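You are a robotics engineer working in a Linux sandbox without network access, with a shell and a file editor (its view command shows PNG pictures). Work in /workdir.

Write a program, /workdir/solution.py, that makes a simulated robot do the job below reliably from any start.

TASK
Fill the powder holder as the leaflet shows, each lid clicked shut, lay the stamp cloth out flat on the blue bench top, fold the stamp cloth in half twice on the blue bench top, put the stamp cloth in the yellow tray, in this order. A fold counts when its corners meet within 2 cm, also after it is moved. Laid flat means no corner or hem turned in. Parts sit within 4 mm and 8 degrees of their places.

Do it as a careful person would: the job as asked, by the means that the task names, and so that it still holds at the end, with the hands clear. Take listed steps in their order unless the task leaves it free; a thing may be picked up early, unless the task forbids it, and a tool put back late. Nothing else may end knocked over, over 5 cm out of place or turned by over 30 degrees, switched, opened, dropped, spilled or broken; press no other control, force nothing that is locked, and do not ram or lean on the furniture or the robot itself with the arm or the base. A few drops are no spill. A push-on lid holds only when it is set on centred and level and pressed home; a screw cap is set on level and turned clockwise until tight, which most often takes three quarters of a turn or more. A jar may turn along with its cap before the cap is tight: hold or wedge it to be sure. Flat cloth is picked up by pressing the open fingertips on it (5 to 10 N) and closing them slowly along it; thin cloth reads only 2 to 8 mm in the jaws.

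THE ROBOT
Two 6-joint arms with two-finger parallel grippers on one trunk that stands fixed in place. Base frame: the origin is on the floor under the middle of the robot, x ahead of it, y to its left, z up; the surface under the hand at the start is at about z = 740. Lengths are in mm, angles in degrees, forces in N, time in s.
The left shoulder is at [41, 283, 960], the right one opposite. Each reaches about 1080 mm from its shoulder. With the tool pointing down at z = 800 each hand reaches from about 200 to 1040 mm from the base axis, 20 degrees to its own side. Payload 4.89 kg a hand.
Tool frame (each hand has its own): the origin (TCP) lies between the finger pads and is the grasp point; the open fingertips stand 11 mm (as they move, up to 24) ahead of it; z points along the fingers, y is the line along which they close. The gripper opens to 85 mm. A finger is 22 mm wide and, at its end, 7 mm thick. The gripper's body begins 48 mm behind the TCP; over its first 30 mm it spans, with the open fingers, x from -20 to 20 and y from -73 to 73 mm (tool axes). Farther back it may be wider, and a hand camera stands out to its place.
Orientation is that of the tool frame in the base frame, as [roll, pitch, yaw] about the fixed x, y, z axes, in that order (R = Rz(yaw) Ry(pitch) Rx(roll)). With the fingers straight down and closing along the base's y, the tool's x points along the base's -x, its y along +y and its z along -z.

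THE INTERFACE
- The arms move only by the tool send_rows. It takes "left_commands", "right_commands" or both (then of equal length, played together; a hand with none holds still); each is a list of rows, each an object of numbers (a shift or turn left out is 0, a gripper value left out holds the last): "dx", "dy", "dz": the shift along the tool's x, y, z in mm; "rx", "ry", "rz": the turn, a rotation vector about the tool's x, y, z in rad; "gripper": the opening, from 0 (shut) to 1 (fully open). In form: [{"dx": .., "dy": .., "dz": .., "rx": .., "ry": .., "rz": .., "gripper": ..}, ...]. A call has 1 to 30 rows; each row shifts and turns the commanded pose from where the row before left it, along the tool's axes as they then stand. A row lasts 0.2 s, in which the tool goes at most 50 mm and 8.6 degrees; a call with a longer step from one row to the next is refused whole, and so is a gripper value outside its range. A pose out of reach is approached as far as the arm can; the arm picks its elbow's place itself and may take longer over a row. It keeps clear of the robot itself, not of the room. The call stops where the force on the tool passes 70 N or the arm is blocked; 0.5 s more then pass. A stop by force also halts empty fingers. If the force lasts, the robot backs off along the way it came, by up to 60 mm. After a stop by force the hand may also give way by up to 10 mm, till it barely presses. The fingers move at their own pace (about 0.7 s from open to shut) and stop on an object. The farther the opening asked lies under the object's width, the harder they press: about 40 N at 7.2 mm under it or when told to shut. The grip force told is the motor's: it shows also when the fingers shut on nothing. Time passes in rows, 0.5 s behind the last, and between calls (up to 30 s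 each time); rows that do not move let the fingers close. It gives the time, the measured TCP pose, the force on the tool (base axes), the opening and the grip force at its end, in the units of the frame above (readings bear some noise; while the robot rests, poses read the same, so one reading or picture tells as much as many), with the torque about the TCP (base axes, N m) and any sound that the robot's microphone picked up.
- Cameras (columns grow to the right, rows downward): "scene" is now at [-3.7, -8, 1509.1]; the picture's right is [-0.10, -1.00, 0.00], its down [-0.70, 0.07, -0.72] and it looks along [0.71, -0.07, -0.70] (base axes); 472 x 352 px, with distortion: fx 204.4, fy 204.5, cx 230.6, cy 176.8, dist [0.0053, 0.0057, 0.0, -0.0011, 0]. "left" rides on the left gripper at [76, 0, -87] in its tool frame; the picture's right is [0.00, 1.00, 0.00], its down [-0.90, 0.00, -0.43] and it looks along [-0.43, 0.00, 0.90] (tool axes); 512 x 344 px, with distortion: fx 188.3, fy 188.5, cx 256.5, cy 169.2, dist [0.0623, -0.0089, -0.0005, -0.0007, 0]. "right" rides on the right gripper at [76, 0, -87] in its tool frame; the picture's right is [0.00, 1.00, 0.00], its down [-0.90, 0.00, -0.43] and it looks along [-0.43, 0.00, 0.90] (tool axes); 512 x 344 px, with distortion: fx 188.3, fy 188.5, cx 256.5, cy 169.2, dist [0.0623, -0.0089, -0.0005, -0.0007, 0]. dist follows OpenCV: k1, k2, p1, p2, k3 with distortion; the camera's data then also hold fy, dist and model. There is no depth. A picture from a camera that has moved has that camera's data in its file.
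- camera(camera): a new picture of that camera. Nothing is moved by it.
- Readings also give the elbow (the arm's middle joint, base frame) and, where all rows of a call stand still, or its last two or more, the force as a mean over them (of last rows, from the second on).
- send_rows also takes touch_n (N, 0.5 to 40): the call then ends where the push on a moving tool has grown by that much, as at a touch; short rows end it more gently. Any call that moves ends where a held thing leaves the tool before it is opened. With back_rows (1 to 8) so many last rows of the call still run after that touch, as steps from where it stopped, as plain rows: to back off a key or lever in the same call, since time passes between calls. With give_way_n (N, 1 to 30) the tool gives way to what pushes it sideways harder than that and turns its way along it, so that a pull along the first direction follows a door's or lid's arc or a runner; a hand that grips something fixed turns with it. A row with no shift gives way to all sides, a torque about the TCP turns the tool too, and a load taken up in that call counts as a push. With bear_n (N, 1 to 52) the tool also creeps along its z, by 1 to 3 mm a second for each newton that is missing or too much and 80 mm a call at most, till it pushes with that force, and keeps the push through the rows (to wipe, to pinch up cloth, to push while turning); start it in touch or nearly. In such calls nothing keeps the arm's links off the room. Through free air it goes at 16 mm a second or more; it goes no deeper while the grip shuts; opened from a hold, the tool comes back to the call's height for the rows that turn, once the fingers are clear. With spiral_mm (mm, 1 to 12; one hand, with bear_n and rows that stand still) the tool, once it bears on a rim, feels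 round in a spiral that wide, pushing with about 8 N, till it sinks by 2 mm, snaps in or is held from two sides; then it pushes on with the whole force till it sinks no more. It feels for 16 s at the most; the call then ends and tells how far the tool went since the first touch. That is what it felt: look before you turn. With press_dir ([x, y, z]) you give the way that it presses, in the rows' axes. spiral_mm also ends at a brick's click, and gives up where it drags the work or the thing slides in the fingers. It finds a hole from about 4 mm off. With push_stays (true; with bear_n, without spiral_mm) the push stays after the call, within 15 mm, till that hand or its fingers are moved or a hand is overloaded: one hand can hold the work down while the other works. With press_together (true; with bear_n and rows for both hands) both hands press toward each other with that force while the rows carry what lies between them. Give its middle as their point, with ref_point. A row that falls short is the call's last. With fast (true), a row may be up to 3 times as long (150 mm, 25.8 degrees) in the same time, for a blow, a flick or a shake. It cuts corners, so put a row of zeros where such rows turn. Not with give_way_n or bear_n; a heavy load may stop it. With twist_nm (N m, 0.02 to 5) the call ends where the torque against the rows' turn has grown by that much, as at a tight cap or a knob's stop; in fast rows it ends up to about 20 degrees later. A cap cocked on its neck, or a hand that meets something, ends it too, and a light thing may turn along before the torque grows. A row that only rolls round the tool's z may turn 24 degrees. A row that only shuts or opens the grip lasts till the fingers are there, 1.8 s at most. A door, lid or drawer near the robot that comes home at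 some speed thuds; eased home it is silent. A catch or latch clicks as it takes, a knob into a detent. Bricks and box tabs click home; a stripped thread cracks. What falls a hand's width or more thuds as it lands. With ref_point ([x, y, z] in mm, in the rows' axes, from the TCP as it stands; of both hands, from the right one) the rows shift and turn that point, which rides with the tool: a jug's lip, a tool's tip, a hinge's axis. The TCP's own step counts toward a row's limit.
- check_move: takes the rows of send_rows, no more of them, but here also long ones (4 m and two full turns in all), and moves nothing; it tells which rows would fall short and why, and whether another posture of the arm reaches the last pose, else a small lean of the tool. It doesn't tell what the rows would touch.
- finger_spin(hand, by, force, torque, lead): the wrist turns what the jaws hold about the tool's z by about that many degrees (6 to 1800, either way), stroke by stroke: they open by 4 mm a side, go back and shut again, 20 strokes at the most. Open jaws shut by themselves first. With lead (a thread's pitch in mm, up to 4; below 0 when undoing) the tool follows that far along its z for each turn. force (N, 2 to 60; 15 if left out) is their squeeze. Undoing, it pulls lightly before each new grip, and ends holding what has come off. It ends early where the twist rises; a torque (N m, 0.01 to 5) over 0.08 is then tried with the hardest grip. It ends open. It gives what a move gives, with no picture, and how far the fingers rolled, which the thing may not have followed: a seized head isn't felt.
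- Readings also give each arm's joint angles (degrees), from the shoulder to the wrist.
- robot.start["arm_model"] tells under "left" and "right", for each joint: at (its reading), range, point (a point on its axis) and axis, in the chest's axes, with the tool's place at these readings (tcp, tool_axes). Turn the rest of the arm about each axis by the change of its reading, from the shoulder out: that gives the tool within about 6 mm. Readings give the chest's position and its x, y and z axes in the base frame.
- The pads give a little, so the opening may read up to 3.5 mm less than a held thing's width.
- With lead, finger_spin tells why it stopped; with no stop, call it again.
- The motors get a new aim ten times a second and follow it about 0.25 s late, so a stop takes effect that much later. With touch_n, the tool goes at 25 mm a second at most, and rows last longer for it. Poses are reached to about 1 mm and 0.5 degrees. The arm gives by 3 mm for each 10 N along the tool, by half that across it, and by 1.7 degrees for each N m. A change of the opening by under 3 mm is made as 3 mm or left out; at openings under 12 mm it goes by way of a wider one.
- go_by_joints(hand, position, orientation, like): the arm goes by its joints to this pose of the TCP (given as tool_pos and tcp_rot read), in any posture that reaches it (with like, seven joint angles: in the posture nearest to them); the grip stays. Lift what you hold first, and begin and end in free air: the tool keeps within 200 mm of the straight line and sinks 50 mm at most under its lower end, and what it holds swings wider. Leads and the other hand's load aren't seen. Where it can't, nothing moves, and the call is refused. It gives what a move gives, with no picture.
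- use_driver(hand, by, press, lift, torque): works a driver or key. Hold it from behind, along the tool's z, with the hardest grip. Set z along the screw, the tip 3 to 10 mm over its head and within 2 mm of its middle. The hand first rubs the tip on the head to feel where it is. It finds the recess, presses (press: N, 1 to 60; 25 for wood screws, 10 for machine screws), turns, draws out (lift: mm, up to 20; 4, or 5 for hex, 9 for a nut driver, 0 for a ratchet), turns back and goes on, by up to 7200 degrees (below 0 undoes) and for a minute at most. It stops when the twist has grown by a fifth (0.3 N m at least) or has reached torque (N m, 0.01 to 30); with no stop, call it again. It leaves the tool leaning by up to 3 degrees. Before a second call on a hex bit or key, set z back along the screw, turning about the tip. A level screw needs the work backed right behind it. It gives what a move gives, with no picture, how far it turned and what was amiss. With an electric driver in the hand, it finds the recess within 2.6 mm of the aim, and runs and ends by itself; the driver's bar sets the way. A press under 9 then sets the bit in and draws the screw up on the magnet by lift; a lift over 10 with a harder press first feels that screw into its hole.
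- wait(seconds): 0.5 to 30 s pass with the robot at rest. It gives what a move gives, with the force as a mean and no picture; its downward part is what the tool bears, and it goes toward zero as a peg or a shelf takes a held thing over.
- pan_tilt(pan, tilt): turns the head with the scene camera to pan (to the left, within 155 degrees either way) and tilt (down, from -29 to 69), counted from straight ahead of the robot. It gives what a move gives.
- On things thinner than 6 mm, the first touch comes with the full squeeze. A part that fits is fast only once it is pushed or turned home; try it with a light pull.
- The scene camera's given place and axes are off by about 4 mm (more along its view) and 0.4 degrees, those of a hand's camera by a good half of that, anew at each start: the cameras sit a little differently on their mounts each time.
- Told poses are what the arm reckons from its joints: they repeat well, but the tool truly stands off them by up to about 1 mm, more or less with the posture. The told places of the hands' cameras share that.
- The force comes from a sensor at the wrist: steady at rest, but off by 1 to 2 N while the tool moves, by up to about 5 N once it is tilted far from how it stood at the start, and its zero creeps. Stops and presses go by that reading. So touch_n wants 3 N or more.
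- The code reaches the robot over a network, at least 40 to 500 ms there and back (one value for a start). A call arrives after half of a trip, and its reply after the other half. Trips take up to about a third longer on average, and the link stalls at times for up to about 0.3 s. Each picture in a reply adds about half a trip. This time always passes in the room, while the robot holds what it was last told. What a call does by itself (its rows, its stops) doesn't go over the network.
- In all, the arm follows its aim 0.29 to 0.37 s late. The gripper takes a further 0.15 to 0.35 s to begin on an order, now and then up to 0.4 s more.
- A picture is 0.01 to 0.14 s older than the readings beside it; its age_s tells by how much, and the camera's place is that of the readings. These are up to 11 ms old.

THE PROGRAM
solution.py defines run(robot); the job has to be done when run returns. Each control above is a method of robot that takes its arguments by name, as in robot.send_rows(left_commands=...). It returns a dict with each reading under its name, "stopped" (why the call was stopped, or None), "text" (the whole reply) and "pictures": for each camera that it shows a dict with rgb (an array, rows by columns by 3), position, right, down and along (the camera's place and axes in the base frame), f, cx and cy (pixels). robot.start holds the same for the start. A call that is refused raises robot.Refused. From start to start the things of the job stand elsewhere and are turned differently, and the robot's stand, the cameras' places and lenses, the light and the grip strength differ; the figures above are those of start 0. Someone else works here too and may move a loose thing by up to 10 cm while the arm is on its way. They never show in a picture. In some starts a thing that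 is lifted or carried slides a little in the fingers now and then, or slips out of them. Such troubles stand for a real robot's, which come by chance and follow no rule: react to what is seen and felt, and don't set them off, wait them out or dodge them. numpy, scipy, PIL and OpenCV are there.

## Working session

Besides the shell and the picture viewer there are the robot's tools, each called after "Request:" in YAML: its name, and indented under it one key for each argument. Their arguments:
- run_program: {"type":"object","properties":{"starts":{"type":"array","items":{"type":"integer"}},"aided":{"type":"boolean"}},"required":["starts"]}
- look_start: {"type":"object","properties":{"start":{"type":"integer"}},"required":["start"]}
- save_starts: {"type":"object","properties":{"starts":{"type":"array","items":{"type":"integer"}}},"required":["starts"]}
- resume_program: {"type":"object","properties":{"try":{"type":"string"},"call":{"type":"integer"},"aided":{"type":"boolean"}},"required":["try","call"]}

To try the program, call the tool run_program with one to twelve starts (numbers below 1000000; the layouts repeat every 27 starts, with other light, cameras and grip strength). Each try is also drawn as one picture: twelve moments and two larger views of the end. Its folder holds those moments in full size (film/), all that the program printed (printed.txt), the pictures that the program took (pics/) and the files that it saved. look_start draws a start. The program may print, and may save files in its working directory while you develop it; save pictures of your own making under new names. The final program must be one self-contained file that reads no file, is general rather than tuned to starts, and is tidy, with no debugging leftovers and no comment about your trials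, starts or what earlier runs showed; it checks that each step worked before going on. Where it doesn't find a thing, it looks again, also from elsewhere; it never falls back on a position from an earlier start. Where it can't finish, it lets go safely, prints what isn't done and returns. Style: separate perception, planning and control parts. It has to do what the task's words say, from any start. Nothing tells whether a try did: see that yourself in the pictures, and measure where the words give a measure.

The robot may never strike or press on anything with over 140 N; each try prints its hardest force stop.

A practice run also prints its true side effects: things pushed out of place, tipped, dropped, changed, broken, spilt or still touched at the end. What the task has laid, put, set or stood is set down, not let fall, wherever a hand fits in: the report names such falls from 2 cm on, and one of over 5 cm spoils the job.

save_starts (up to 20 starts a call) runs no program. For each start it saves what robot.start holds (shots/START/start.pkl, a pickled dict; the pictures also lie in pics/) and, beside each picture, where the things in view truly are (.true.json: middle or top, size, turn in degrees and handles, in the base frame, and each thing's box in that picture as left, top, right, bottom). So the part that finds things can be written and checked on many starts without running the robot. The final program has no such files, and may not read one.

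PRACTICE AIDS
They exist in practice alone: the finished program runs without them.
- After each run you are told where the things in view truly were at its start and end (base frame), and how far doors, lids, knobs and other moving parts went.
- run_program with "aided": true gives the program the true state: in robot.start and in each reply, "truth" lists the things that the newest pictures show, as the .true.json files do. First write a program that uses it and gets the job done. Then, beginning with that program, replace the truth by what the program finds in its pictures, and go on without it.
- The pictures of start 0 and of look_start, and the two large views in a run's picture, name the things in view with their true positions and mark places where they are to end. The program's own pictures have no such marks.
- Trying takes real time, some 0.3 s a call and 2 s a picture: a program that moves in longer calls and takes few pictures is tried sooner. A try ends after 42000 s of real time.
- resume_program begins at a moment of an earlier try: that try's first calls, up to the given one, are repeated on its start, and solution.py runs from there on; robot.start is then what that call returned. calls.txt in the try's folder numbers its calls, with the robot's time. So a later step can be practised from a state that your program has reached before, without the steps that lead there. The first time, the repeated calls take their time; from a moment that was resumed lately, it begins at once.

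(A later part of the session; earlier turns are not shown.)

Request:
run_program:
  starts: [678,679,680,681,682,683,684,685,686,687,688,689]
  aided: false

```text
start 678: the program ran to its end; ended at 725 s after 328 calls; force stops 0; side effects: none; picture: runs/032_start678/film.png
truly, at the start (base frame, mm): powder holder middle [988.0, -119.0, 749.0], turned -109.0 degrees; champagne powder jar middle [879.0, 239.0, 757.0], turned 128.0 degrees; white powder jar middle [758.0, 338.0, 757.0], turned -137.0 degrees; teal powder jar middle [647.0, 134.0, 757.0], turned 59.0 degrees; ruby powder jar middle [745.0, 462.0, 757.0], turned 150.0 degrees; anti static dabber middle [818.0, 246.0, 776.0], turned -10.0 degrees; powder brush middle [890.0, 327.0, 776.0], turned -151.0 degrees; gold jar lid middle [666.0, 384.0, 746.0], turned -114.0 degrees; white jar lid middle [777.0, 105.0, 746.0], turned 163.0 degrees; teal jar lid middle [674.0, 243.0, 746.0], turned 117.0 degrees; red jar lid middle [746.0, 202.0, 746.0], turned -180.0 degrees; stamp cloth middle [724.0, -159.0, 755.0], its own corners [[732.0, -82.0, 742.0], [814.0, -104.0, 741.0], [791.0, -271.0, 746.0], [588.0, -231.0, 756.0]], 38% lying open; blue bench top top [869.0, -75.0, 740.0], turned -90.0 degrees; cloth tray top [786.0, -443.0, 744.0], turned -94.0 degrees; yellow tray middle [786.0, -443.0, 751.0], turned -94.0 degrees
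truly, at the end (base frame, mm): powder holder middle [995.0, -192.0, 749.0], turned -110.0 degrees; champagne powder jar middle [1045.0, -73.0, 762.0], turned 96.0 degrees; white powder jar middle [1026.0, -128.0, 762.0], turned -176.0 degrees; teal powder jar middle [1006.0, -183.0, 762.0], turned 35.0 degrees; ruby powder jar middle [987.0, -237.0, 762.0], turned 81.0 degrees; anti static dabber middle [969.0, -283.0, 781.0], turned -57.0 degrees; powder brush middle [956.0, -324.0, 781.0], turned 155.0 degrees; gold jar lid middle [1045.0, -73.0, 778.0], turned -148.0 degrees; white jar lid middle [1026.0, -128.0, 778.0], turned 139.0 degrees; teal jar lid middle [1006.0, -183.0, 778.0], turned 83.0 degrees; red jar lid middle [987.0, -237.0, 778.0], turned -138.0 degrees; stamp cloth middle [778.0, -441.0, 748.0], its own corners [[856.0, -391.0, 751.0], [859.0, -395.0, 747.0], [852.0, -391.0, 747.0], [850.0, -392.0, 745.0]], 26% lying open; blue bench top top [869.0, -75.0, 740.0], turned -90.0 degrees; cloth tray top [786.0, -443.0, 744.0], turned -94.0 degrees; yellow tray middle [786.0, -443.0, 751.0], turned -94.0 degrees
Looking again, as the hand was stopped on its way.
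The job is done.

start 679: the program ran to its end; ended at 4691 s after 3053 calls; force stops 0; side effects: none; picture: runs/032_start679/film.png
truly, at the start (base frame, mm): powder holder middle [1027.0, -204.0, 749.0], turned -122.0 degrees; champagne powder jar middle [904.0, 37.0, 757.0], turned -37.0 degrees; white powder jar middle [772.0, 130.0, 757.0], turned 51.0 degrees; teal powder jar middle [870.0, 205.0, 757.0], turned -130.0 degrees; ruby powder jar middle [799.0, 218.0, 757.0], turned 4.0 degrees; anti static dabber middle [714.0, 22.0, 776.0], turned 94.0 degrees; powder brush middle [889.0, 280.0, 776.0], turned -179.0 degrees; gold jar lid middle [790.0, -65.0, 746.0], turned 84.0 degrees; white jar lid middle [801.0, 28.0, 746.0], turned 34.0 degrees; teal jar lid middle [817.0, 363.0, 746.0], turned -122.0 degrees; red jar lid middle [716.0, 229.0, 746.0], turned -52.0 degrees; stamp cloth middle [782.0, -192.0, 755.0], its own corners [[784.0, -119.0, 741.0], [859.0, -151.0, 741.0], [867.0, -294.0, 753.0], [663.0, -228.0, 777.0]], 35% lying open; blue bench top top [919.0, -175.0, 740.0], turned -90.0 degrees; cloth tray top [900.0, -529.0, 744.0], turned -90.0 degrees; yellow tray middle [900.0, -529.0, 751.0], turned -90.0 degrees
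truly, at the end (base frame, mm): powder holder middle [1031.0, -384.0, 749.0], turned -46.0 degrees; champagne powder jar middle [947.0, -286.0, 762.0], turned -29.0 degrees; white powder jar middle [988.0, -328.0, 762.0], turned 51.0 degrees; anti static dabber middle [1102.0, -446.0, 781.0], turned 80.0 degrees; powder brush middle [1132.0, -477.0, 781.0], turned 167.0 degrees; gold jar lid middle [947.0, -286.0, 778.0], turned 114.0 degrees; white jar lid middle [988.0, -328.0, 778.0], turned 31.0 degrees; teal jar lid middle [1027.0, -369.0, 778.0], turned -143.0 degrees; red jar lid middle [1068.0, -410.0, 778.0], turned -74.0 degrees; stamp cloth middle [685.0, 11.0, 743.0], its own corners [[744.0, 83.0, 747.0], [735.0, 81.0, 741.0], [737.0, 84.0, 742.0], [750.0, 81.0, 742.0]], 26% lying open; blue bench top top [919.0, -175.0, 740.0], turned -90.0 degrees; cloth tray top [900.0, -529.0, 744.0], turned -90.0 degrees; yellow tray middle [900.0, -529.0, 751.0], turned -90.0 degrees
each.
Looking again, as the tray is out of reach.
Looking again, as the tray is out of reach.
Looking again, as the tray is out of reach.
Looking again, as the tray is out of reach.
Looking again, as the tray is out of reach.
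Looking again, as the tray is out of reach.
Looking again, as the tray is out of reach.
Looking again, as the tray is out of reach.
Looking again, as the tray is out of reach.
Looking again, as the tray is out of reach.
Looking again, as the tray is out of reach.
Looking again, as the tray is out of reach.
Looking again, as the tray is out of reach.
Looking again, as the tray is out of reach.
Looking again, as the tray is out of reach.
Looking again, as the tray is out of reach.
Looking again, as the tray is out of reach.
Looking again, as the tray is out of reach.
Looking again, as the tray is out of reach.
Looking again, as the tray is out of reach.
Looking again, as the tray is out of reach.
Looking again, as the tray is out of reach.
Looking again, as the tray is out of reach.
Looking again, as the tray is out of reach.
Looking again, as the tray is out of reach.
Looking again, as the tray is out of reach.
Looking again, as the tray is out of reach.
Looking again, as the tray is out of reach.
Looking again, as the tray is out of reach.
Looking again, as the tray is out of reach.
Looking again, as the tray is out of reach.
Looking again, as the tray is out of reach.
Looking again, as the tray is out of reach.
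Looking again, as the tray is out of reach.
Looking again, as the tray is out of reach.
Looking again, as the tray is out of reach.
Looking again, as the tray is out of reach.
Looking again, as the tray is out of reach.
Looking again, as the tray is out of reach.
Looking again, as the tray is out of reach.
Looking again, as the tray is out of reach.
Looking again, as the tray is out of reach.
Looking again, as the tray is out of reach.
Looking again, as the tray is out of reach.
Looking again, as the tray is out of reach.
Looking again, as the tray is out of reach.
Looking again, as the tray is out of reach.
Looking again, as the tray is out of reach.
Looking again, as the tray is out of reach.
Looking again, as the tray is out of reach.
Looking again, as the tray is out of reach.
Looking again, as the tray is out of reach.
Looking again, as the tray is out of reach.
Looking again, as the tray is out of reach.
Looking again, as the tray is out of reach.
Looking again, as the tray is out of reach.
Not done: put it in the tray.

start 680: the program ran to its end; ended at 741 s after 335 calls; force stops 0; side effects: none; picture: runs/032_start680/film.png
truly, at the start (base frame, mm): powder holder middle [972.0, -106.0, 749.0], turned 85.0 degrees; champagne powder jar middle [748.0, 27.0, 757.0], turned -71.0 degrees; white powder jar middle [801.0, 133.0, 757.0], turned -67.0 degrees; teal powder jar middle [889.0, 196.0, 757.0], turned -16.0 degrees; ruby powder jar middle [735.0, 321.0, 757.0], turned 67.0 degrees; anti static dabber middle [810.0, 215.0, 776.0], turned 60.0 degrees; powder brush middle [835.0, 313.0, 776.0], turned -100.0 degrees; gold jar lid middle [653.0, 302.0, 746.0], turned 110.0 degrees; white jar lid middle [716.0, 217.0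, 746.0], turned 39.0 degrees; teal jar lid middle [666.0, 435.0, 746.0], turned 78.0 degrees; red jar lid middle [876.0, 62.0, 746.0], turned 15.0 degrees; stamp cloth middle [748.0, -110.0, 756.0], its own corners [[760.0, -41.0, 743.0], [822.0, -78.0, 741.0], [801.0, -237.0, 752.0], [634.0, -133.0, 741.0]], 34% lying open; blue bench top top [869.0, -75.0, 740.0], turned -90.0 degrees; cloth tray top [843.0, -450.0, 744.0], turned -79.0 degrees
truly, at the end (base frame, mm): powder holder middle [1021.0, -148.0, 749.0], turned 69.0 degrees; champagne powder jar middle [969.0, -266.0, 762.0], turned -87.0 degrees; white powder jar middle [990.0, -212.0, 762.0], turned -81.0 degrees; teal powder jar middle [1010.0, -158.0, 762.0], turned -32.0 degrees; ruby powder jar middle [1031.0, -104.0, 762.0], turned 46.0 degrees; anti static dabber middle [1047.0, -58.0, 781.0], turned 45.0 degrees; powder brush middle [1063.0, -17.0, 781.0], turned -116.0 degrees; gold jar lid middle [969.0, -266.0, 778.0], turned 84.0 degrees; white jar lid middle [990.0, -212.0, 778.0], turned 17.0 degrees; teal jar lid middle [1010.0, -158.0, 778.0], turned 41.0 degrees; red jar lid middle [1031.0, -104.0, 778.0], turned 8.0 degrees; stamp cloth middle [843.0, -457.0, 749.0], its own corners [[762.0, -419.0, 745.0], [762.0, -418.0, 748.0], [767.0, -406.0, 745.0], [766.0, -416.0, 746.0]], 26% lying open; blue bench top top [869.0, -75.0, 740.0], turned -90.0 degrees; cloth tray top [843.0, -450.0, 744.0], turned -79.0 degrees; yellow tray middle [843.0, -450.0, 751.0], turned -79.0 degrees
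The job is done.

start 681: the program ran to its end; ended at 581 s after 306 calls; force stops 0; side effects: none; picture: runs/032_start681/film.png
truly, at the start (base frame, mm): powder holder middle [974.0, -190.0, 749.0], turned -89.0 degrees; champagne powder jar middle [878.0, 164.0, 757.0], turned -16.0 degrees; white powder jar middle [751.0, -45.0, 757.0], turned 5.0 degrees; teal powder jar middle [1055.0, -98.0, 757.0], turned -94.0 degrees; ruby powder jar middle [738.0, 349.0, 757.0], turned -57.0 degrees; anti static dabber middle [706.0, 99.0, 776.0], turned -170.0 degrees; powder brush middle [822.0, 43.0, 776.0], turned 48.0 degrees; gold jar lid middle [851.0, -67.0, 746.0], turned 97.0 degrees; white jar lid middle [848.0, 255.0, 746.0], turned 45.0 degrees; teal jar lid middle [699.0, 161.0, 746.0], turned 180.0 degrees; red jar lid middle [872.0, 341.0, 746.0], turned -154.0 degrees; stamp cloth middle [795.0, -267.0, 755.0], its own corners [[800.0, -186.0, 743.0], [870.0, -228.0, 741.0], [846.0, -378.0, 741.0], [680.0, -355.0, 741.0]], 36% lying open; blue bench top top [919.0, -175.0, 740.0], turned -90.0 degrees; cloth tray top [891.0, -510.0, 744.0], turned -82.0 degrees
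truly, at the end (base frame, mm): powder holder middle [1042.0, -212.0, 749.0], turned -59.0 degrees; champagne powder jar middle [982.0, -98.0, 762.0], turned 6.0 degrees; white powder jar middle [1012.0, -147.0, 762.0], turned 35.0 degrees; teal powder jar middle [1042.0, -197.0, 762.0], turned -61.0 degrees; ruby powder jar middle [1072.0, -247.0, 762.0], turned -63.0 degrees; anti static dabber middle [1096.0, -289.0, 781.0], turned -169.0 degrees; powder brush middle [1120.0, -325.0, 781.0], turned 57.0 degrees; gold jar lid middle [982.0, -98.0, 778.0], turned 114.0 degrees; white jar lid middle [1012.0, -147.0, 778.0], turned 55.0 degrees; teal jar lid middle [1042.0, -197.0, 778.0], turned -166.0 degrees; red jar lid middle [1072.0, -247.0, 778.0], turned -153.0 degrees; stamp cloth middle [893.0, -517.0, 748.0], its own corners [[810.0, -472.0, 756.0], [818.0, -476.0, 745.0], [819.0, -469.0, 745.0], [815.0, -467.0, 747.0]], 27% lying open; blue bench top top [919.0, -175.0, 740.0], turned -90.0 degrees; cloth tray top [891.0, -510.0, 744.0], turned -82.0 degrees; yellow tray middle [891.0, -510.0, 751.0], turned -82.0 degrees
The job is done.

start 682: the program ran to its end; ended at 1442 s after 604 calls; force stops 0; side effects: none; picture: runs/032_start682/film.png
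truly, at the start (base frame, mm): powder holder middle [1004.0, -147.0, 749.0], turned 109.0 degrees; champagne powder jar middle [705.0, 266.0, 757.0], turned 57.0 degrees; white powder jar middle [738.0, 495.0, 757.0], turned -27.0 degrees; teal powder jar middle [808.0, 317.0, 757.0], turned -121.0 degrees; ruby powder jar middle [904.0, 140.0, 757.0], turned 94.0 degrees; anti static dabber middle [635.0, 240.0, 776.0], turned -154.0 degrees; powder brush middle [884.0, 56.0, 776.0], turned 131.0 degrees; gold jar lid middle [746.0, 170.0, 746.0], turned 152.0 degrees; white jar lid middle [811.0, 37.0, 746.0], turned 73.0 degrees; teal jar lid middle [715.0, 343.0, 746.0], turned -12.0 degrees; red jar lid middle [737.0, 63.0, 746.0], turned 164.0 degrees; stamp cloth middle [739.0, -85.0, 756.0], its own corners [[748.0, -15.0, 741.0], [808.0, -52.0, 741.0], [799.0, -203.0, 758.0], [632.0, -130.0, 741.0]], 35% lying open; blue bench top top [869.0, -75.0, 740.0], turned -90.0 degrees; cloth tray top [759.0, -415.0, 744.0], turned -82.0 degrees; yellow tray middle [759.0, -415.0, 751.0], turned -82.0 degrees
truly, at the end (base frame, mm): powder holder middle [1017.0, -154.0, 749.0], turned 69.0 degrees; champagne powder jar middle [965.0, -272.0, 762.0], turned 28.0 degrees; teal powder jar middle [1007.0, -163.0, 762.0], turned -150.0 degrees; ruby powder jar middle [1026.0, -109.0, 762.0], turned 95.0 degrees; anti static dabber middle [1043.0, -63.0, 781.0], turned -177.0 degrees; powder brush middle [1060.0, -23.0, 781.0], turned 131.0 degrees; gold jar lid middle [965.0, -272.0, 778.0], turned 130.0 degrees; white jar lid middle [986.0, -217.0, 778.0], turned 57.0 degrees; teal jar lid middle [1007.0, -163.0, 778.0], turned -41.0 degrees; red jar lid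 middle [1026.0, -109.0, 778.0], turned 156.0 degrees; stamp cloth middle [754.0, -422.0, 749.0], its own corners [[679.0, -368.0, 749.0], [677.0, -372.0, 752.0], [674.0, -379.0, 758.0], [685.0, -372.0, 747.0]], 27% lying open; blue bench top top [869.0, -75.0, 740.0], turned -90.0 degrees; cloth tray top [759.0, -415.0, 744.0], turned -82.0 degrees; yellow tray middle [759.0, -415.0, 751.0], turned -82.0 degrees
The job is done.

start 683: the program ran to its end; ended at 1390 s after 593 calls; force stops 0; side effects: none; picture: runs/032_start683/film.png
truly, at the start (base frame, mm): powder holder middle [970.0, -98.0, 749.0], turned -76.0 degrees; champagne powder jar middle [852.0, 65.0, 757.0], turned -7.0 degrees; white powder jar middle [880.0, 365.0, 757.0], turned -24.0 degrees; teal powder jar middle [807.0, 415.0, 757.0], turned 24.0 degrees; ruby powder jar middle [882.0, 197.0, 757.0], turned 45.0 degrees; anti static dabber middle [815.0, 306.0, 776.0], turned -5.0 degrees; powder brush middle [672.0, 116.0, 776.0], turned 96.0 degrees; gold jar lid middle [758.0, 41.0, 746.0], turned 44.0 degrees; white jar lid middle [643.0, 436.0, 746.0], turned -102.0 degrees; teal jar lid middle [780.0, 244.0, 746.0], turned -105.0 degrees; red jar lid middle [752.0, 155.0, 746.0], turned -26.0 degrees; stamp cloth middle [737.0, -120.0, 758.0], its own corners [[743.0, -47.0, 741.0], [810.0, -88.0, 741.0], [792.0, -234.0, 755.0], [613.0, -163.0, 765.0]], 30% lying open; blue bench top top [869.0, -75.0, 740.0], turned -90.0 degrees; cloth tray top [891.0, -410.0, 744.0], turned -101.0 degrees; powder leaflet middle [1039.0, 320.0, 873.0], turned -90.0 degrees
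truly, at the end (base frame, mm): powder holder middle [1008.0, -145.0, 749.0], turned -116.0 degrees; champagne powder jar middle [1071.0, -33.0, 762.0], turned -14.0 degrees; white powder jar middle [1046.0, -84.0, 762.0], turned -53.0 degrees; teal powder jar middle [1020.0, -137.0, 762.0], turned -14.0 degrees; ruby powder jar middle [996.0, -189.0, 762.0], turned 21.0 degrees; anti static dabber middle [973.0, -233.0, 781.0], turned -42.0 degrees; powder brush middle [955.0, -271.0, 781.0], turned 62.0 degrees; gold jar lid middle [1071.0, -33.0, 778.0], turned 44.0 degrees; white jar lid middle [1046.0, -84.0, 778.0], turned -148.0 degrees; teal jar lid middle [1020.0, -137.0, 778.0], turned -130.0 degrees; red jar lid middle [996.0, -189.0, 778.0], turned -49.0 degrees; stamp cloth middle [888.0, -408.0, 750.0], its own corners [[958.0, -350.0, 756.0], [943.0, -382.0, 751.0], [957.0, -382.0, 757.0], [963.0, -358.0, 745.0]], 26% lying open; blue bench top top [869.0, -75.0, 740.0], turned -90.0 degrees; cloth tray top [891.0, -410.0, 744.0], turned -101.0 degrees; yellow tray middle [891.0, -410.0, 751.0], turned -101.0 degrees
Looking again, as the hands are in each other's way.
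The job is done.

start 684: the program ran to its end; ended at 677 s after 334 calls; force stops 0; side effects: none; picture: runs/032_start684/film.png
truly, at the start (base frame, mm): powder holder middle [964.0, -106.0, 749.0], turned -58.0 degrees; champagne powder jar middle [743.0, 95.0, 757.0], turned -179.0 degrees; white powder jar middle [895.0, 278.0, 757.0], turned 80.0 degrees; teal powder jar middle [821.0, 375.0, 757.0], turned -28.0 degrees; ruby powder jar middle [677.0, 421.0, 757.0], turned -160.0 degrees; anti static dabber middle [867.0, 215.0, 776.0], turned 82.0 degrees; powder brush middle [783.0, 205.0, 776.0], turned 48.0 degrees; gold jar lid middle [720.0, 185.0, 746.0], turned 172.0 degrees; white jar lid middle [716.0, 30.0, 746.0], turned -173.0 degrees; teal jar lid middle [752.0, 278.0, 746.0], turned -34.0 degrees; red jar lid middle [832.0, 121.0, 746.0], turned 157.0 degrees; stamp cloth middle [748.0, -110.0, 756.0], its own corners [[760.0, -41.0, 743.0], [822.0, -78.0, 741.0], [801.0, -237.0, 752.0], [634.0, -133.0, 741.0]], 34% lying open; blue bench top top [869.0, -75.0, 740.0], turned -90.0 degrees; cloth tray top [833.0, -423.0, 744.0], turned -110.0 degrees; yellow tray middle [833.0, -423.0, 751.0], turned -110.0 degrees
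truly, at the end (base frame, mm): powder holder middle [1016.0, -96.0, 749.0], turned -99.0 degrees; champagne powder jar middle [1042.0, 31.0, 762.0], turned 165.0 degrees; white powder jar middle [1034.0, -26.0, 762.0], turned 42.0 degrees; teal powder jar middle [1024.0, -83.0, 762.0], turned -75.0 degrees; ruby powder jar middle [1017.0, -142.0, 762.0], turned 146.0 degrees; anti static dabber middle [1008.0, -191.0, 781.0], turned -16.0 degrees; powder brush middle [1003.0, -233.0, 781.0], turned 17.0 degrees; gold jar lid middle [1042.0, 31.0, 778.0], turned 148.0 degrees; white jar lid middle [1034.0, -26.0, 778.0], turned 171.0 degrees; teal jar lid middle [1024.0, -83.0, 778.0], turned -71.0 degrees; red jar lid middle [1017.0, -142.0, 778.0], turned 126.0 degrees; stamp cloth middle [830.0, -418.0, 748.0], its own corners [[917.0, -389.0, 751.0], [917.0, -392.0, 749.0], [919.0, -394.0, 748.0], [913.0, -391.0, 745.0]], 27% lying open; blue bench top top [869.0, -75.0, 740.0], turned -90.0 degrees; cloth tray top [833.0, -423.0, 744.0], turned -110.0 degrees; yellow tray middle [833.0, -423.0, 751.0], turned -110.0 degrees
Looking again, as the fingers missed.
The job is done.

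start 685: the program ran to its end; ended at 1067 s after 462 calls; force stops 0; side effects: none; picture: runs/032_start685/film.png
truly, at the start (base frame, mm): powder holder middle [933.0, -129.0, 749.0], turned -89.0 degrees; champagne powder jar middle [871.0, 406.0, 757.0], turned 171.0 degrees; white powder jar middle [838.0, 110.0, 757.0], turned -176.0 degrees; teal powder jar middle [731.0, 43.0, 757.0], turned 88.0 degrees; ruby powder jar middle [766.0, 313.0, 757.0], turned 173.0 degrees; anti static dabber middle [902.0, 151.0, 776.0], turned -118.0 degrees; powder brush middle [696.0, 245.0, 776.0], turned 57.0 degrees; gold jar lid middle [690.0, 184.0, 746.0], turned 7.0 degrees; white jar lid middle [727.0, 110.0, 746.0], turned -23.0 degrees; teal jar lid middle [863.0, 225.0, 746.0], turned 1.0 degrees; red jar lid middle [691.0, 329.0, 746.0], turned -44.0 degrees; stamp cloth middle [780.0, -116.0, 757.0], its own corners [[777.0, -51.0, 749.0], [848.0, -78.0, 741.0], [821.0, -229.0, 741.0], [647.0, -118.0, 741.0]], 35% lying open; blue bench top top [869.0, -75.0, 740.0], turned -90.0 degrees; cloth tray top [786.0, -449.0, 744.0], turned -120.0 degrees; yellow tray middle [786.0, -449.0, 751.0], turned -120.0 degrees
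truly, at the end (base frame, mm): powder holder middle [1008.0, -91.0, 749.0], turned -97.0 degrees; champagne powder jar middle [1032.0, 36.0, 762.0], turned 134.0 degrees; white powder jar middle [1025.0, -22.0, 762.0], turned 161.0 degrees; teal powder jar middle [1016.0, -79.0, 762.0], turned 66.0 degrees; ruby powder jar middle [1010.0, -137.0, 762.0], turned 134.0 degrees; anti static dabber middle [1003.0, -186.0, 781.0], turned -96.0 degrees; powder brush middle [998.0, -229.0, 781.0], turned 12.0 degrees; gold jar lid middle [1032.0, 36.0, 778.0], turned -8.0 degrees; white jar lid middle [1025.0, -22.0, 778.0], turned -39.0 degrees; teal jar lid middle [1016.0, -79.0, 778.0], turned -29.0 degrees; red jar lid middle [1010.0, -137.0, 778.0], turned -90.0 degrees; stamp cloth middle [777.0, -449.0, 749.0], its own corners [[743.0, -363.0, 749.0], [747.0, -363.0, 750.0], [743.0, -365.0, 751.0], [743.0, -366.0, 745.0]], 26% lying open; blue bench top top [869.0, -75.0, 740.0], turned -90.0 degrees; cloth tray top [786.0, -449.0, 744.0], turned -120.0 degrees; yellow tray middle [786.0, -449.0, 751.0], turned -120.0 degrees
The job is done.

start 686: the program ran to its end; ended at 707 s after 361 calls; force stops 0; side effects: none; picture: runs/032_start686/film.png
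truly, at the start (base frame, mm): powder holder middle [1024.0, -37.0, 749.0], turned 179.0 degrees; champagne powder jar middle [795.0, -18.0, 757.0], turned -29.0 degrees; white powder jar middle [927.0, 177.0, 757.0], turned -79.0 degrees; teal powder jar middle [929.0, 303.0, 757.0], turned -49.0 degrees; ruby powder jar middle [692.0, 157.0, 757.0], turned -89.0 degrees; anti static dabber middle [735.0, -17.0, 776.0], turned 45.0 degrees; powder brush middle [893.0, 74.0, 776.0], turned -155.0 degrees; gold jar lid middle [741.0, 394.0, 746.0], turned 107.0 degrees; white jar lid middle [822.0, 121.0, 746.0], turned -25.0 degrees; teal jar lid middle [736.0, 92.0, 746.0], turned 0.0 degrees; red jar lid middle [793.0, 221.0, 746.0], turned 140.0 degrees; stamp cloth middle [796.0, -160.0, 756.0], its own corners [[808.0, -85.0, 751.0], [873.0, -129.0, 741.0], [845.0, -279.0, 741.0], [665.0, -187.0, 741.0]], 34% lying open; blue bench top top [919.0, -125.0, 740.0], turned -90.0 degrees; cloth tray top [811.0, -435.0, 744.0], turned -113.0 degrees; yellow tray middle [811.0, -435.0, 751.0], turned -113.0 degrees
truly, at the end (base frame, mm): powder holder middle [1031.0, -157.0, 749.0], turned 114.0 degrees; champagne powder jar middle [1078.0, -277.0, 762.0], turned -61.0 degrees; teal powder jar middle [1031.0, -171.0, 762.0], turned -83.0 degrees; ruby powder jar middle [1007.0, -119.0, 762.0], turned -113.0 degrees; anti static dabber middle [987.0, -75.0, 781.0], turned 36.0 degrees; powder brush middle [968.0, -35.0, 781.0], turned 159.0 degrees; gold jar lid middle [1078.0, -277.0, 778.0], turned 46.0 degrees; white jar lid middle [1055.0, -224.0, 778.0], turned -56.0 degrees; teal jar lid middle [1031.0, -171.0, 778.0], turned -31.0 degrees; red jar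 lid middle [1007.0, -119.0, 778.0], turned 109.0 degrees; stamp cloth middle [802.0, -438.0, 748.0], its own corners [[890.0, -411.0, 750.0], [892.0, -415.0, 749.0], [888.0, -411.0, 748.0], [885.0, -412.0, 746.0]], 27% lying open; blue bench top top [919.0, -125.0, 740.0], turned -90.0 degrees; cloth tray top [811.0, -435.0, 744.0], turned -113.0 degrees; yellow tray middle [811.0, -435.0, 751.0], turned -113.0 degrees
Looking again, as the fingers missed.
The job is done.

start 687: the program ran to its end; ended at 718 s after 348 calls; force stops 0; side effects: none; picture: runs/032_start687/film.png
truly, at the start (base frame, mm): powder holder middle [1042.0, -156.0, 749.0], turned 89.0 degrees; champagne powder jar middle [773.0, 110.0, 757.0], turned -142.0 degrees; white powder jar middle [830.0, 235.0, 757.0], turned 158.0 degrees; teal powder jar middle [914.0, 10.0, 757.0], turned -21.0 degrees; ruby powder jar middle [687.0, 60.0, 757.0], turned -12.0 degrees; anti static dabber middle [774.0, 39.0, 776.0], turned 45.0 degrees; powder brush middle [707.0, 306.0, 776.0], turned -161.0 degrees; gold jar lid middle [703.0, 208.0, 746.0], turned 36.0 degrees; white jar lid middle [861.0, 335.0, 746.0], turned -109.0 degrees; teal jar lid middle [795.0, 329.0, 746.0], turned -1.0 degrees; red jar lid middle [878.0, 117.0, 746.0], turned 52.0 degrees; stamp cloth middle [735.0, -97.0, 758.0], its own corners [[744.0, -26.0, 741.0], [809.0, -65.0, 741.0], [793.0, -212.0, 741.0], [618.0, -136.0, 741.0]], 33% lying open; blue bench top top [869.0, -75.0, 740.0], turned -90.0 degrees; cloth tray top [779.0, -365.0, 744.0], turned -101.0 degrees; yellow tray middle [779.0, -365.0, 751.0], turned -101.0 degrees
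truly, at the end (base frame, mm): powder holder middle [1022.0, -108.0, 749.0], turned 77.0 degrees; champagne powder jar middle [986.0, -231.0, 762.0], turned -140.0 degrees; white powder jar middle [1000.0, -175.0, 762.0], turned 163.0 degrees; teal powder jar middle [1012.0, -119.0, 762.0], turned -2.0 degrees; ruby powder jar middle [1025.0, -63.0, 762.0], turned -10.0 degrees; anti static dabber middle [1037.0, -14.0, 781.0], turned 61.0 degrees; powder brush middle [1047.0, 28.0, 781.0], turned -157.0 degrees; gold jar lid middle [986.0, -231.0, 778.0], turned 29.0 degrees; white jar lid middle [1000.0, -175.0, 778.0], turned -115.0 degrees; teal jar lid middle [1012.0, -119.0, 778.0], turned -26.0 degrees; red jar lid middle [1025.0, -63.0, 778.0], turned 63.0 degrees; stamp cloth middle [776.0, -372.0, 748.0], its own corners [[711.0, -308.0, 745.0], [715.0, -306.0, 754.0], [716.0, -301.0, 747.0], [718.0, -303.0, 746.0]], 26% lying open; blue bench top top [869.0, -75.0, 740.0], turned -90.0 degrees; cloth tray top [779.0, -365.0, 744.0], turned -101.0 degrees; yellow tray middle [779.0, -365.0, 751.0], turned -101.0 degrees
Looking again, as the champagne jar does not go in.
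The job is done.

start 688: the program ran to its end; ended at 853 s after 379 calls; force stops 0; side effects: none; picture: runs/032_start688/film.png
truly, at the start (base frame, mm): powder holder middle [954.0, -114.0, 749.0], turned 73.0 degrees; champagne powder jar middle [752.0, 120.0, 757.0], turned -88.0 degrees; white powder jar middle [701.0, 453.0, 757.0], turned -65.0 degrees; teal powder jar middle [797.0, 310.0, 757.0], turned -160.0 degrees; ruby powder jar middle [824.0, 113.0, 757.0], turned 119.0 degrees; anti static dabber middle [734.0, 257.0, 776.0], turned -39.0 degrees; powder brush middle [700.0, 206.0, 776.0], turned -15.0 degrees; gold jar lid middle [703.0, 335.0, 746.0], turned 179.0 degrees; white jar lid middle [660.0, 94.0, 746.0], turned 173.0 degrees; teal jar lid middle [893.0, 210.0, 746.0], turned -92.0 degrees; red jar lid middle [745.0, 26.0, 746.0], turned -91.0 degrees; stamp cloth middle [726.0, -98.0, 755.0], its own corners [[740.0, -20.0, 745.0], [804.0, -58.0, 741.0], [778.0, -217.0, 741.0], [593.0, -167.0, 744.0]], 38% lying open; blue bench top top [869.0, -75.0, 740.0], turned -90.0 degrees; cloth tray top [869.0, -434.0, 744.0], turned -77.0 degrees; powder leaflet middle [1042.0, 307.0, 873.0], turned -90.0 degrees; yellow tray middle [869.0, -434.0, 751.0], turned -77.0 degrees
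truly, at the end (base frame, mm): powder holder middle [1010.0, -96.0, 749.0], turned 82.0 degrees; champagne powder jar middle [985.0, -222.0, 762.0], turned -111.0 degrees; white powder jar middle [993.0, -164.0, 762.0], turned -110.0 degrees; teal powder jar middle [1002.0, -107.0, 762.0], turned 171.0 degrees; ruby powder jar middle [1011.0, -50.0, 762.0], turned 111.0 degrees; anti static dabber middle [1017.0, -1.0, 781.0], turned -55.0 degrees; powder brush middle [1023.0, 41.0, 781.0], turned -22.0 degrees; gold jar lid middle [985.0, -222.0, 778.0], turned 142.0 degrees; white jar lid middle [993.0, -164.0, 778.0], turned 150.0 degrees; teal jar lid middle [1002.0, -107.0, 778.0], turned -114.0 degrees; red jar lid middle [1011.0, -50.0, 778.0], turned -91.0 degrees; stamp cloth middle [878.0, -433.0, 748.0], its own corners [[793.0, -398.0, 754.0], [799.0, -393.0, 745.0], [798.0, -389.0, 747.0], [799.0, -392.0, 748.0]], 27% lying open; blue bench top top [869.0, -75.0, 740.0], turned -90.0 degrees; cloth tray top [869.0, -434.0, 744.0], turned -77.0 degrees; yellow tray middle [869.0, -434.0, 751.0], turned -77.0 degrees
Looking again, as the fingers have no good hold of the cloth.
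The job is done.

start 689: the program ran to its end; ended at 697 s after 356 calls; force stops 0; side effects: none; picture: runs/032_start689/film.png
truly, at the start (base frame, mm): powder holder middle [1022.0, -178.0, 749.0], turned 82.0 degrees; champagne powder jar middle [753.0, 328.0, 757.0], turned 65.0 degrees; white powder jar middle [896.0, 227.0, 757.0], turned -74.0 degrees; teal powder jar middle [623.0, 302.0, 757.0], turned 0.0 degrees; ruby powder jar middle [724.0, 141.0, 757.0], turned 81.0 degrees; anti static dabber middle [708.0, 467.0, 776.0], turned 28.0 degrees; powder brush middle [836.0, 388.0, 776.0], turned 20.0 degrees; gold jar lid middle [661.0, 230.0, 746.0], turned -114.0 degrees; white jar lid middle [737.0, 55.0, 746.0], turned 150.0 degrees; teal jar lid middle [655.0, 144.0, 746.0], turned 165.0 degrees; red jar lid middle [849.0, 83.0, 746.0], turned -103.0 degrees; stamp cloth middle [748.0, -110.0, 756.0], its own corners [[760.0, -41.0, 743.0], [822.0, -78.0, 741.0], [801.0, -237.0, 752.0], [634.0, -133.0, 741.0]], 34% lying open; blue bench top top [869.0, -75.0, 740.0], turned -90.0 degrees; cloth tray top [724.0, -377.0, 744.0], turned -95.0 degrees; yellow tray middle [724.0, -377.0, 751.0], turned -95.0 degrees; powder leaflet middle [1047.0, 263.0, 873.0], turned -90.0 degrees
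truly, at the end (base frame, mm): powder holder middle [1004.0, -142.0, 749.0], turned 81.0 degrees; champagne powder jar middle [977.0, -268.0, 762.0], turned 50.0 degrees; white powder jar middle [987.0, -210.0, 762.0], turned -74.0 degrees; teal powder jar middle [996.0, -154.0, 762.0], turned -10.0 degrees; ruby powder jar middle [1005.0, -97.0, 762.0], turned 82.0 degrees; anti static dabber middle [1013.0, -48.0, 781.0], turned 12.0 degrees; powder brush middle [1018.0, -5.0, 781.0], turned -7.0 degrees; gold jar lid middle [977.0, -268.0, 778.0], turned -129.0 degrees; white jar lid middle [987.0, -210.0, 778.0], turned 155.0 degrees; teal jar lid middle [996.0, -154.0, 778.0], turned 165.0 degrees; red jar lid middle [1005.0, -97.0, 778.0], turned -95.0 degrees; stamp cloth middle [725.0, -384.0, 748.0], its own corners [[656.0, -323.0, 745.0], [660.0, -323.0, 755.0], [663.0, -318.0, 747.0], [660.0, -319.0, 746.0]], 27% lying open; blue bench top top [869.0, -75.0, 740.0], turned -90.0 degrees; cloth tray top [724.0, -377.0, 744.0], turned -95.0 degrees; yellow tray middle [724.0, -377.0, 751.0], turned -95.0 degrees
Looking again, as the fingers missed.
The job is done.
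```

```bash
cd /workdir
cat src/d3_cloth_plan.py; cat src/c2_cloth_sight.py
```

```text
# ======================================================================================
# Planning: the cloth.
# ======================================================================================

# `closings` are the bearings along which the fingers close; `length` is how far the cloth will hang down from them.
Pinch = collections.namedtuple('Pinch', 'cost hands points closings swerves length')
FAR, LEFT, NEAR, RIGHT = range(4)
FACE_YAW = {hand: -90.0 * SIDE[hand] for hand in HANDS}
STOW_YAW = -90.0
# The way of a hem that is folded over, in shares of its length: low, so that it never pulls on what lies.
FOLD_WAY = np.array([[0, 0.05], [0.04, 0.1], [0.12, 0.18], [0.22, 0.27], [0.32, 0.34], [0.42, 0.38], [0.52, 0.37],
                     [0.62, 0.32], [0.72, 0.25], [0.82, 0.17], [0.91, 0.09], [0.97, 0.035], [1, 0]])


def plan_line(world, blocks):
    """The y at which there is most room to lay the cloth out."""
    lines = CLOTH_LINE + np.arange(-90, 130, 10)
    area = plan_grid((world.front, -165), (world.front + CLOTH_SIZE[0] + 20, 166), 15.0).reshape(-1, 2)
    room = [min(block.gap(area + [0, line]).min() for block in blocks) for line in lines]
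    return lines[np.argmax(np.minimum(room, 15) - 0.15 * np.abs(lines - CLOTH_LINE))]


def length_from(ends):
    """How far the cloth extends from the hem between these ends."""
    return CLOTH_SIZE[int(np.linalg.norm(ends[1] - ends[0]) > CLOTH_SIZE.mean())]


def quarter(degrees):
    """Which of FAR, LEFT, NEAR and RIGHT lies that way."""
    return round(degrees / 90) % 4


def best_hem(cloth, doubts):
    """The likeliest whole hem, given how doubtful each quarter is, as (quarter, first, last); or None."""
    rated = []
    for flaw, first, last in cloth.hems():
        facing = quarter(bearing(cloth.outline[last] - cloth.outline[first]) - 90)
        rated.append((flaw + doubts[facing], facing, first, last))
    return min(rated)[1:] if rated and min(rated)[0] < 24 else None


def walls_of(tray):
    return [Block(tray.at(side * (tray.half - 3)), tray.top, np.where(side, 3, tray.half), tray.turn)
            for side in np.array([[1, 0], [0, 1], [-1, 0], [0, -1]])]


def hem_pinches(cloth, first, last, opening):
    """Pinches at a hem's ends. They close across it, as closing along it would have to stretch it."""
    ends = cloth.outline[[first, last]]
    angles = np.clip([cloth.wedge(index, 55)[0] for index in (first, last)], 60, 92)
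    sides = bearing(ends[1] - ends[0]) + np.array([angles[0], 180 - angles[1]])
    points = ends + heading(sides) * (opening / 2 + 10) + heading(sides + [-90, 90]) * 13
    return [Pinch(cost, HANDS, points[::way], sides[::way], (0, 15, -15), length_from(ends) - opening - 8)
            for cost, way in ((0, -1), (40, 1))]


def heap_pinches(cloth, doubts, opening):
    """Pinches at pairs of a crumpled cloth's points that may be the ends of a hem."""
    pinches = []
    for (first, first_flaw), (second, second_flaw) in itertools.permutations(cloth.points(), 2):
        ends = cloth.outline[[first, second]]
        across = (cloth.outline - ends[0]) @ left_of(unit(ends[1] - ends[0]))
        inward = np.array([cloth.wedge(index, 32)[1] for index in (first, second)])
        if 120 < np.linalg.norm(ends[1] - ends[0]) < 310:
            cost = 0.6 * (first_flaw + second_flaw + min(across.max(), -across.min()))
            cost += doubts[quarter(bearing(ends.mean(0) - cloth.centre))]
            pinches.append(Pinch(cost, HANDS, ends + inward * (opening / 2 + 2), bearing(inward) + 90,
                                 (0, 20, -20, 40, -40, 65, -65, 90), CLOTH_SIZE[1] - 20))
    return sorted(pinches, key=lambda pinch: pinch.cost)[:16]


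def corner_pinches(cloth, way, opening):
    """Pinches for one hand at the cloth's points, those that lie farthest that way first."""
    indices = [index for index, _ in cloth.points()] or cloth.ends
    return [Pinch((cloth.centre - cloth.outline[index]) @ way, [hand], [cloth.outline[index] + inward * (opening / 2 + 6)],
                  [bearing(inward) + 90], (0, 20, -20, 45, -45, 90), CLOTH_SIZE[0])
            for index in indices for inward in cloth.wedge(index, 32)[1:] for hand in HANDS]


def lift_of(pinch):
    """How far the hands turn when they lift the pinch, and how far apart they then are."""
    if len(pinch.hands) == 1:
        return 0.0, 150.0
    across = pinch.points[0] - pinch.points[1]
    return wrap(90 - bearing(across)), np.clip(np.linalg.norm(across) - 10, 150, 260)


def pinch_poses(hand, point, closings, turn, opening, blocks):
    """Poses with the fingertips on the bench at that point, from which the hand can turn that far, with costs."""
    number, flip, lean = (a.ravel() for a in np.meshgrid(range(len(closings)), (-90, 90), (0, 10, -10, 20, -20, 30, -30)))
    lowest = np.stack([11.0 * np.sign(lean), 0 * lean, np.full(lean.shape, tip_ahead(opening))], -1)
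    poses = unwound(hand, pose_with(lowest, at_height(point, BENCH_Z), closings[number] + flip, lean))
    stretch, roll = arm_posture(hand, shifted(poses, dz=75))[:2]
    good = within_reach(hand, poses, 3) & within_reach(hand, shifted(poses, dz=75), 3)
    good &= np.all([clearance(hand, poses, width, blocks) > 2 for width in (opening + 6, opening / 2, 0)], 0)
    good &= np.abs(poses[:, 3] + turn + 15 * SIDE[hand]) < 150
    costs = np.abs(lean) + 0.4 * np.abs(closings[number] - closings[0]) + 0.04 * np.abs(roll) + 0.2 * (stretch - 780).clip(0)
    order = [k for k in np.argsort(costs) if good[k]][:12]
    return poses[order], costs[order]


def plan_lift(pinches, opening, front, blocks):
    """The best of the pinches that the hands can make, and their poses; or None."""
    plans = []
    for pinch in pinches:
        turn, span = lift_of(pinch)
        poses, costs = zip(*(pinch_poses(hand, point, closing + np.array(pinch.swerves), turn, opening, blocks)
                             for hand, point, closing in zip(pinch.hands, pinch.points, pinch.closings)))
        if not all(map(len, poses)) or abs(turn) > 120 or min(x for x, _ in pinch.points) < front + 6:
            continue
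        total = costs[0]
        if len(poses) == 2:
            pairs = poses[0][:, None], poses[1][None]
            lifted = (p * np.eye(6)[3] + [front, SIDE[hand] * span / 2, TRAVEL_Z, turn, 0, 0] for hand, p in zip(HANDS, pairs))
            apart = np.minimum(hands_apart(*pairs, opening=60) - 5, hands_apart(*lifted, opening=0))
            total = costs[0][:, None] + costs[1] + 0.5 * np.maximum(50 - apart, 0) + 1e4 * (apart < 12)
        best = np.unravel_index(total.argmin(), total.shape)
        plans.append((pinch.cost + 0.3 * total[best] + 0.25 * abs(turn), pinch,
                      {hand: options[k] for hand, options, k in zip(pinch.hands, poses, best)}))
    best = min(plans, key=lambda plan: plan[0], default=[np.inf])
    return best[1:] if best[0] < 1e3 else None


def plan_tow(ends, goal, blocks):
    """The hands' first and last poses for drawing a hem square to `goal` by its ends; None if they cannot."""
    turn, span = wrap(-90 - bearing(ends[1] - ends[0])), np.linalg.norm(ends[1] - ends[0])
    places = np.array([[46, span / 2 - 28], [46, 28 - span / 2]])
    starts, goals = ({hand: np.array([*place, BENCH_Z + tip_ahead(0), yaw, 0, 0]) for hand, place in zip(HANDS, pair)}
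                     for pair, yaw in ((ends.mean(0) + turned(places, -turn), -turn), (goal + places, 0)))
    free = all(within_reach(hand, shifted(starts[hand], dz=75))
               and clearance(hand, traced([starts[hand], goals[hand]]), 0, blocks).min() > 4 for hand in HANDS)
    return (starts, goals) if free else None


def swing(starts, ends, count=8):
    """Paths on which both hands turn about the point between them, drawn back as far as their reach demands."""
    shares = np.linspace(0, 1, count + 1)[1:, None]
    paths = {hand: starts[hand] + (unwound(hand, ends[hand]) - starts[hand]) * shares for hand in HANDS}
    middle = (paths['left'] + paths['right'])[:, :2] / 2
    first, last = ((poses['left'] - poses['right'])[:2] / 2 for poses in (starts, ends))
    half = turned(first, wrap(bearing(last) - bearing(first)) * shares[:, 0])
    half *= 1 + (np.linalg.norm(last) / np.linalg.norm(first) - 1) * shares
    backs = np.arange(0, 120, 5)[:, None, None] * np.eye(6)[0]
    paths = {hand: np.hstack([middle + SIDE[hand] * half, paths[hand][:, 2:]]) - backs for hand in HANDS}
    least = np.all([within_reach(hand, paths[hand]) for hand in HANDS], 0).argmax(0)
    return {hand: paths[hand][least, np.arange(count)] for hand in HANDS}


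def wiped(hand, pose, opening):
    """Where fingers that have opened on the cloth go to draw out the pleat that they leave."""
    way = unit(axes_of(pose)[:2, 1])
    return shifted(pose, *(way * np.sign(way @ [1, SIDE[hand]]) * opening / 2 + [2, 6 * SIDE[hand]]))


def plan_shove(press, end, turn, opening, blocks):
    """A hand and its two poses for sliding the cloth by a point that it presses on; None if there are none."""
    plans = []
    for hand, offset, lean in itertools.product(HANDS, (0, 45, -45, 90, -90), (0, 15, -15, 30, -30)):
        yaws = offset - 15 * SIDE[hand] + np.array([-turn, turn]) / 2
        poses = pose_with([11.0 * np.sign(lean), 0, tip_ahead(opening)], at_height([press, end], BENCH_Z), yaws, lean)
        path = traced([shifted(poses[0], dz=75), *poses, shifted(poses[1], dz=80)])
        if within_reach(hand, path, 3).all() and clearance(hand, path, opening, blocks).min() > 4:
            plans.append((arm_posture(hand, path)[0].max() + abs(offset) + 10 * abs(lean), hand, poses))
    return min(plans, key=lambda plan: plan[0])[1:] if plans else None


def plan_stow(tray, length, depth, blocks):
    """The bearing of a wall of the tray, and poses that draw a folded cloth in over it; None if there are none.

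    The cloth is `depth` long, and `length` of it hangs from the right hand. The rim keeps its layers together.
    """
    wall, rim = tray.half.mean(), tray.top - BENCH_Z
    steps = [(wall + 48, length + 70), (wall + 48, length + 7), (wall - 10, length + 5),
             (wall - 0.6 * length, rim + 0.55 * length), (wall - length, rim + 0.1 * length), (depth / 2 - length - 4, 16)]
    turns = sorted(tray.turn % 90 + np.array([-90, 0, 90]), key=lambda turn: abs(turn - 65))[:2]
    for last_pitch, first_pitch, lean, turn in itertools.product((28, 18, 8, 0), (0, 15, 30), (0, -8, 8), turns):
        pitches = np.interp(range(6), [2, 5], [first_pitch, last_pitch])
        poses = np.array([tip_pose(at_height(tray.centre + heading(turn) * x, BENCH_Z + z), pitch, STOW_YAW, lean, turn)
                          for (x, z), pitch in zip(steps, pitches)])
        hem = tray.centre + turned(plan_grid((wall + 48, -75), (wall + 70, 76), 15.0), turn)
        if (within_reach('right', poses, 6).all() and clearance('right', traced(poses), 24, blocks).min() > 2
                and min(block.gap(hem).min() for block in blocks) > 5):
            return turn, poses
    return None


def first_reachable(hands, options, poses_of, spare=8.0):
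    """The first option whose poses, given by poses_of(hand, option), these hands can all reach."""
    return next((option for option in options if all(within_reach(hand, poses_of(hand, option), spare).all()
                                                     for hand in hands)), options[-1])


# ======================================================================================
# Perception: the cloth.
# ======================================================================================

CLOTH_SIZE = np.array([297.0, 244.0])


class Cloth:
    """The cloth's outline on the bench, and the four-sided figure that fits it best.

    The figure's corners and the outline's tips go counter-clockwise, a long side first.
    """

    def __init__(self, outline, whole, view, z):
        self.outline, self.whole, self.view, self.z = outline, whole, view, z
        moments = cv2.moments(outline)
        self.centre = np.array([moments['m10'], moments['m01']]) / moments['m00']
        self.spread = moments['m00'] / CLOTH_SIZE.prod()
        _, size, turn = cv2.minAreaRect(outline)
        self.size = np.sort(size)[::-1]
        self.turn = turn if size[0] > size[1] else turn + 90
        self.ends = [int(np.argmax(outline @ heading(self.turn + a))) for a in (225, 315, 45, 135)]
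        self.tips = outline[self.ends].astype(float)
        lines = [self._side(self.ends[k], self.ends[(k + 1) % 4]) for k in range(4)]
        crossings = np.array([np.cross(lines[k - 1], lines[k]) for k in range(4)])
        self.corners = crossings[:, :2] / np.where(np.abs(crossings[:, 2:]) > 1e-6, crossings[:, 2:], 1e-6)
        self.sides = np.linalg.norm(np.roll(self.corners, -1, 0) - self.corners, axis=1)
        self.gaps = np.linalg.norm(self.corners - self.tips, axis=1)

    @classmethod
    def seen_in(cls, view, near, z):
        """The largest patch of the cloth's colour round that place, or None."""
        low = np.asarray(near[:2]) - 330
        points = at_height(plan_grid(low, low + 660, 1.0), z)
        clear = view.sample(view.clear, points)
        patch = cv2.GaussianBlur(view.sample(view.likeness('purple', 0.18), points) * clear, (0, 0), 1) > 0.5
        patch = cv2.morphologyEx(np.uint8(patch), cv2.MORPH_OPEN, np.ones((3, 3)))
        contours, _ = cv2.findContours(patch, cv2.RETR_EXTERNAL, cv2.CHAIN_APPROX_NONE)
        contour = max(contours, key=cv2.contourArea, default=None)
        if contour is None or cv2.contourArea(contour) < 4000:
            return None
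        cells = contour[:, 0, ::-1]
        whole = cv2.erode(clear, np.ones((9, 9)), borderValue=0)[tuple(cells.T)].min() > 0.5
        outline = np.float32(ndimage.gaussian_filter1d(cells + low, 1.5, axis=0, mode='wrap'))
        return cls(outline if cv2.contourArea(outline, True) > 0 else outline[::-1].copy(), whole, view, z)

    def _side(self, first, last):
        """The line, as [a, b, c] of ax + by + c = 0, along the outline between two of its points."""
        count = max((last - first) % len(self.outline), 8)
        points = self.outline[(first + np.arange(count // 12, count - count // 12)) % len(self.outline)]
        vx, vy, x, y = cv2.fitLine(points, cv2.DIST_HUBER, 1.0, 0.01, 0.01).ravel()
        return np.array([-vy, vx, vy * x - vx * y], float)

    def side(self, k):
        return self.corners[[k % 4, (k + 1) % 4]]

    def side_facing(self, way, among=range(4)):
        """The number of the figure's side that faces that way most nearly."""
        return max(among, key=lambda k: -left_of(unit(np.diff(self.side(k), axis=0)[0])) @ way)

    def is_spread(self):
        return self.spread > 0.94 and self.gaps.max() < 24

    def is_flat(self):
        return self.spread > 0.965 and self.gaps.max() < 9 and (self.sides > np.tile(CLOTH_SIZE, 2) - 7.5).all()

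    def is_folded(self, times):
        """Whether it is as small a rectangle as a cloth that is neatly halved once or twice."""
        for shares in ((0.5, 1), (1, 0.5)) if times == 1 else ((0.5, 0.5),):
            size = np.tile(np.sort(CLOTH_SIZE * shares)[::-1], 2)
            excess = self.sides - size
            if (excess < np.where(size > 200, 11, 8.5)).all() and excess.min() > -13:
                return self.gaps.max() < (13 if times == 1 else 10) and self.ledge() < 13
        return False

    def ledge(self):
        """How far an upper layer lies short at worst, told by the shade that it casts on the layer under it."""
        widths, found = np.arange(8, 24), [0]
        for k, way in itertools.product(range(4), (1, -1)):
            along = unit(self.corners[(k + way) % 4] - self.corners[k])
            strip = self.corners[k] + plan_grid((8, 0), (40, 30), 1.0) @ np.array([along, way * left_of(along)])
            light = self.view.sample(self.view.colour, at_height(strip, self.z))[..., 2].mean(0)
            rise = np.minimum(light[widths + 3], light[widths + 6]) - light[widths - 3]
            if rise.max() > 0.08:
                found.append(widths[rise.argmax()])
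        return max(found)

    def hanging_side(self, layered):
        """The ends, left first, of the side that faces the robot and of the far one; squared if its layers blur them."""
        side = self.side_facing([-1, 0])
        sides = self.side(side), self.side(side + 2)[::-1]
        way = unit((sides[1] - sides[0]).sum(0))
        return [ends - np.outer((ends - ends.mean(0)) @ way, way) for ends in sides] if layered else sides

    def overhang(self, front):
        """The left and right ends of the part that stands out over the bench's edge, or None."""
        beyond = self.outline[self.outline[:, 0] < front - 4]
        return beyond[[np.argmax(beyond @ [-1, side]) for side in (1, -1)]] if len(beyond) > 60 else None

    def wedge(self, index, reach):
        """The outline's angle at one of its points, and the way into the cloth from there."""
        ring = np.roll(self.outline, -index, 0) - self.outline[index]
        beyond = np.linalg.norm(ring, axis=1) > reach
        ahead, behind = bearing(ring[beyond.argmax()]), bearing(ring[::-1][beyond[::-1].argmax()])
        angle = (behind - ahead) % 360
        return angle, heading(ahead + angle / 2)

    def points(self):
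        """Where the outline is pointed like a corner: (index, how unlike a corner) for each such place."""
        indices = np.arange(0, len(self.outline), 2)
        angles = np.array([[self.wedge(i, reach)[0] for reach in (14, 30)] for i in indices])
        mean = angles.mean(1)
        best = (mean == ndimage.minimum_filter1d(mean, 25, mode='wrap')) & (mean < 145)
        return list(zip(indices[best], np.maximum(angles[best] - [100, 95], 0).mean(1)))

    def hems(self):
        """Stretches of the outline that look like a whole hem, as (flaw, first index, last index)."""
        found = []
        for (first, first_flaw), (second, second_flaw) in itertools.permutations(self.points(), 2):
            stretch = np.roll(self.outline - self.outline[first], -first, 0)[:(second - first) % len(self.outline) + 1]
            wave = np.abs(stretch @ left_of(unit(stretch[-1]))).max()
            short = CLOTH_SIZE - np.linalg.norm(stretch[-1])
            miss = np.maximum(short - 4, -2 * (short + 6)).clip(0).min()
            if wave < 38 and miss < 30:
                found.append((0.5 * (first_flaw + second_flaw) + 0.5 * wave + miss, first, second))
        return found
```

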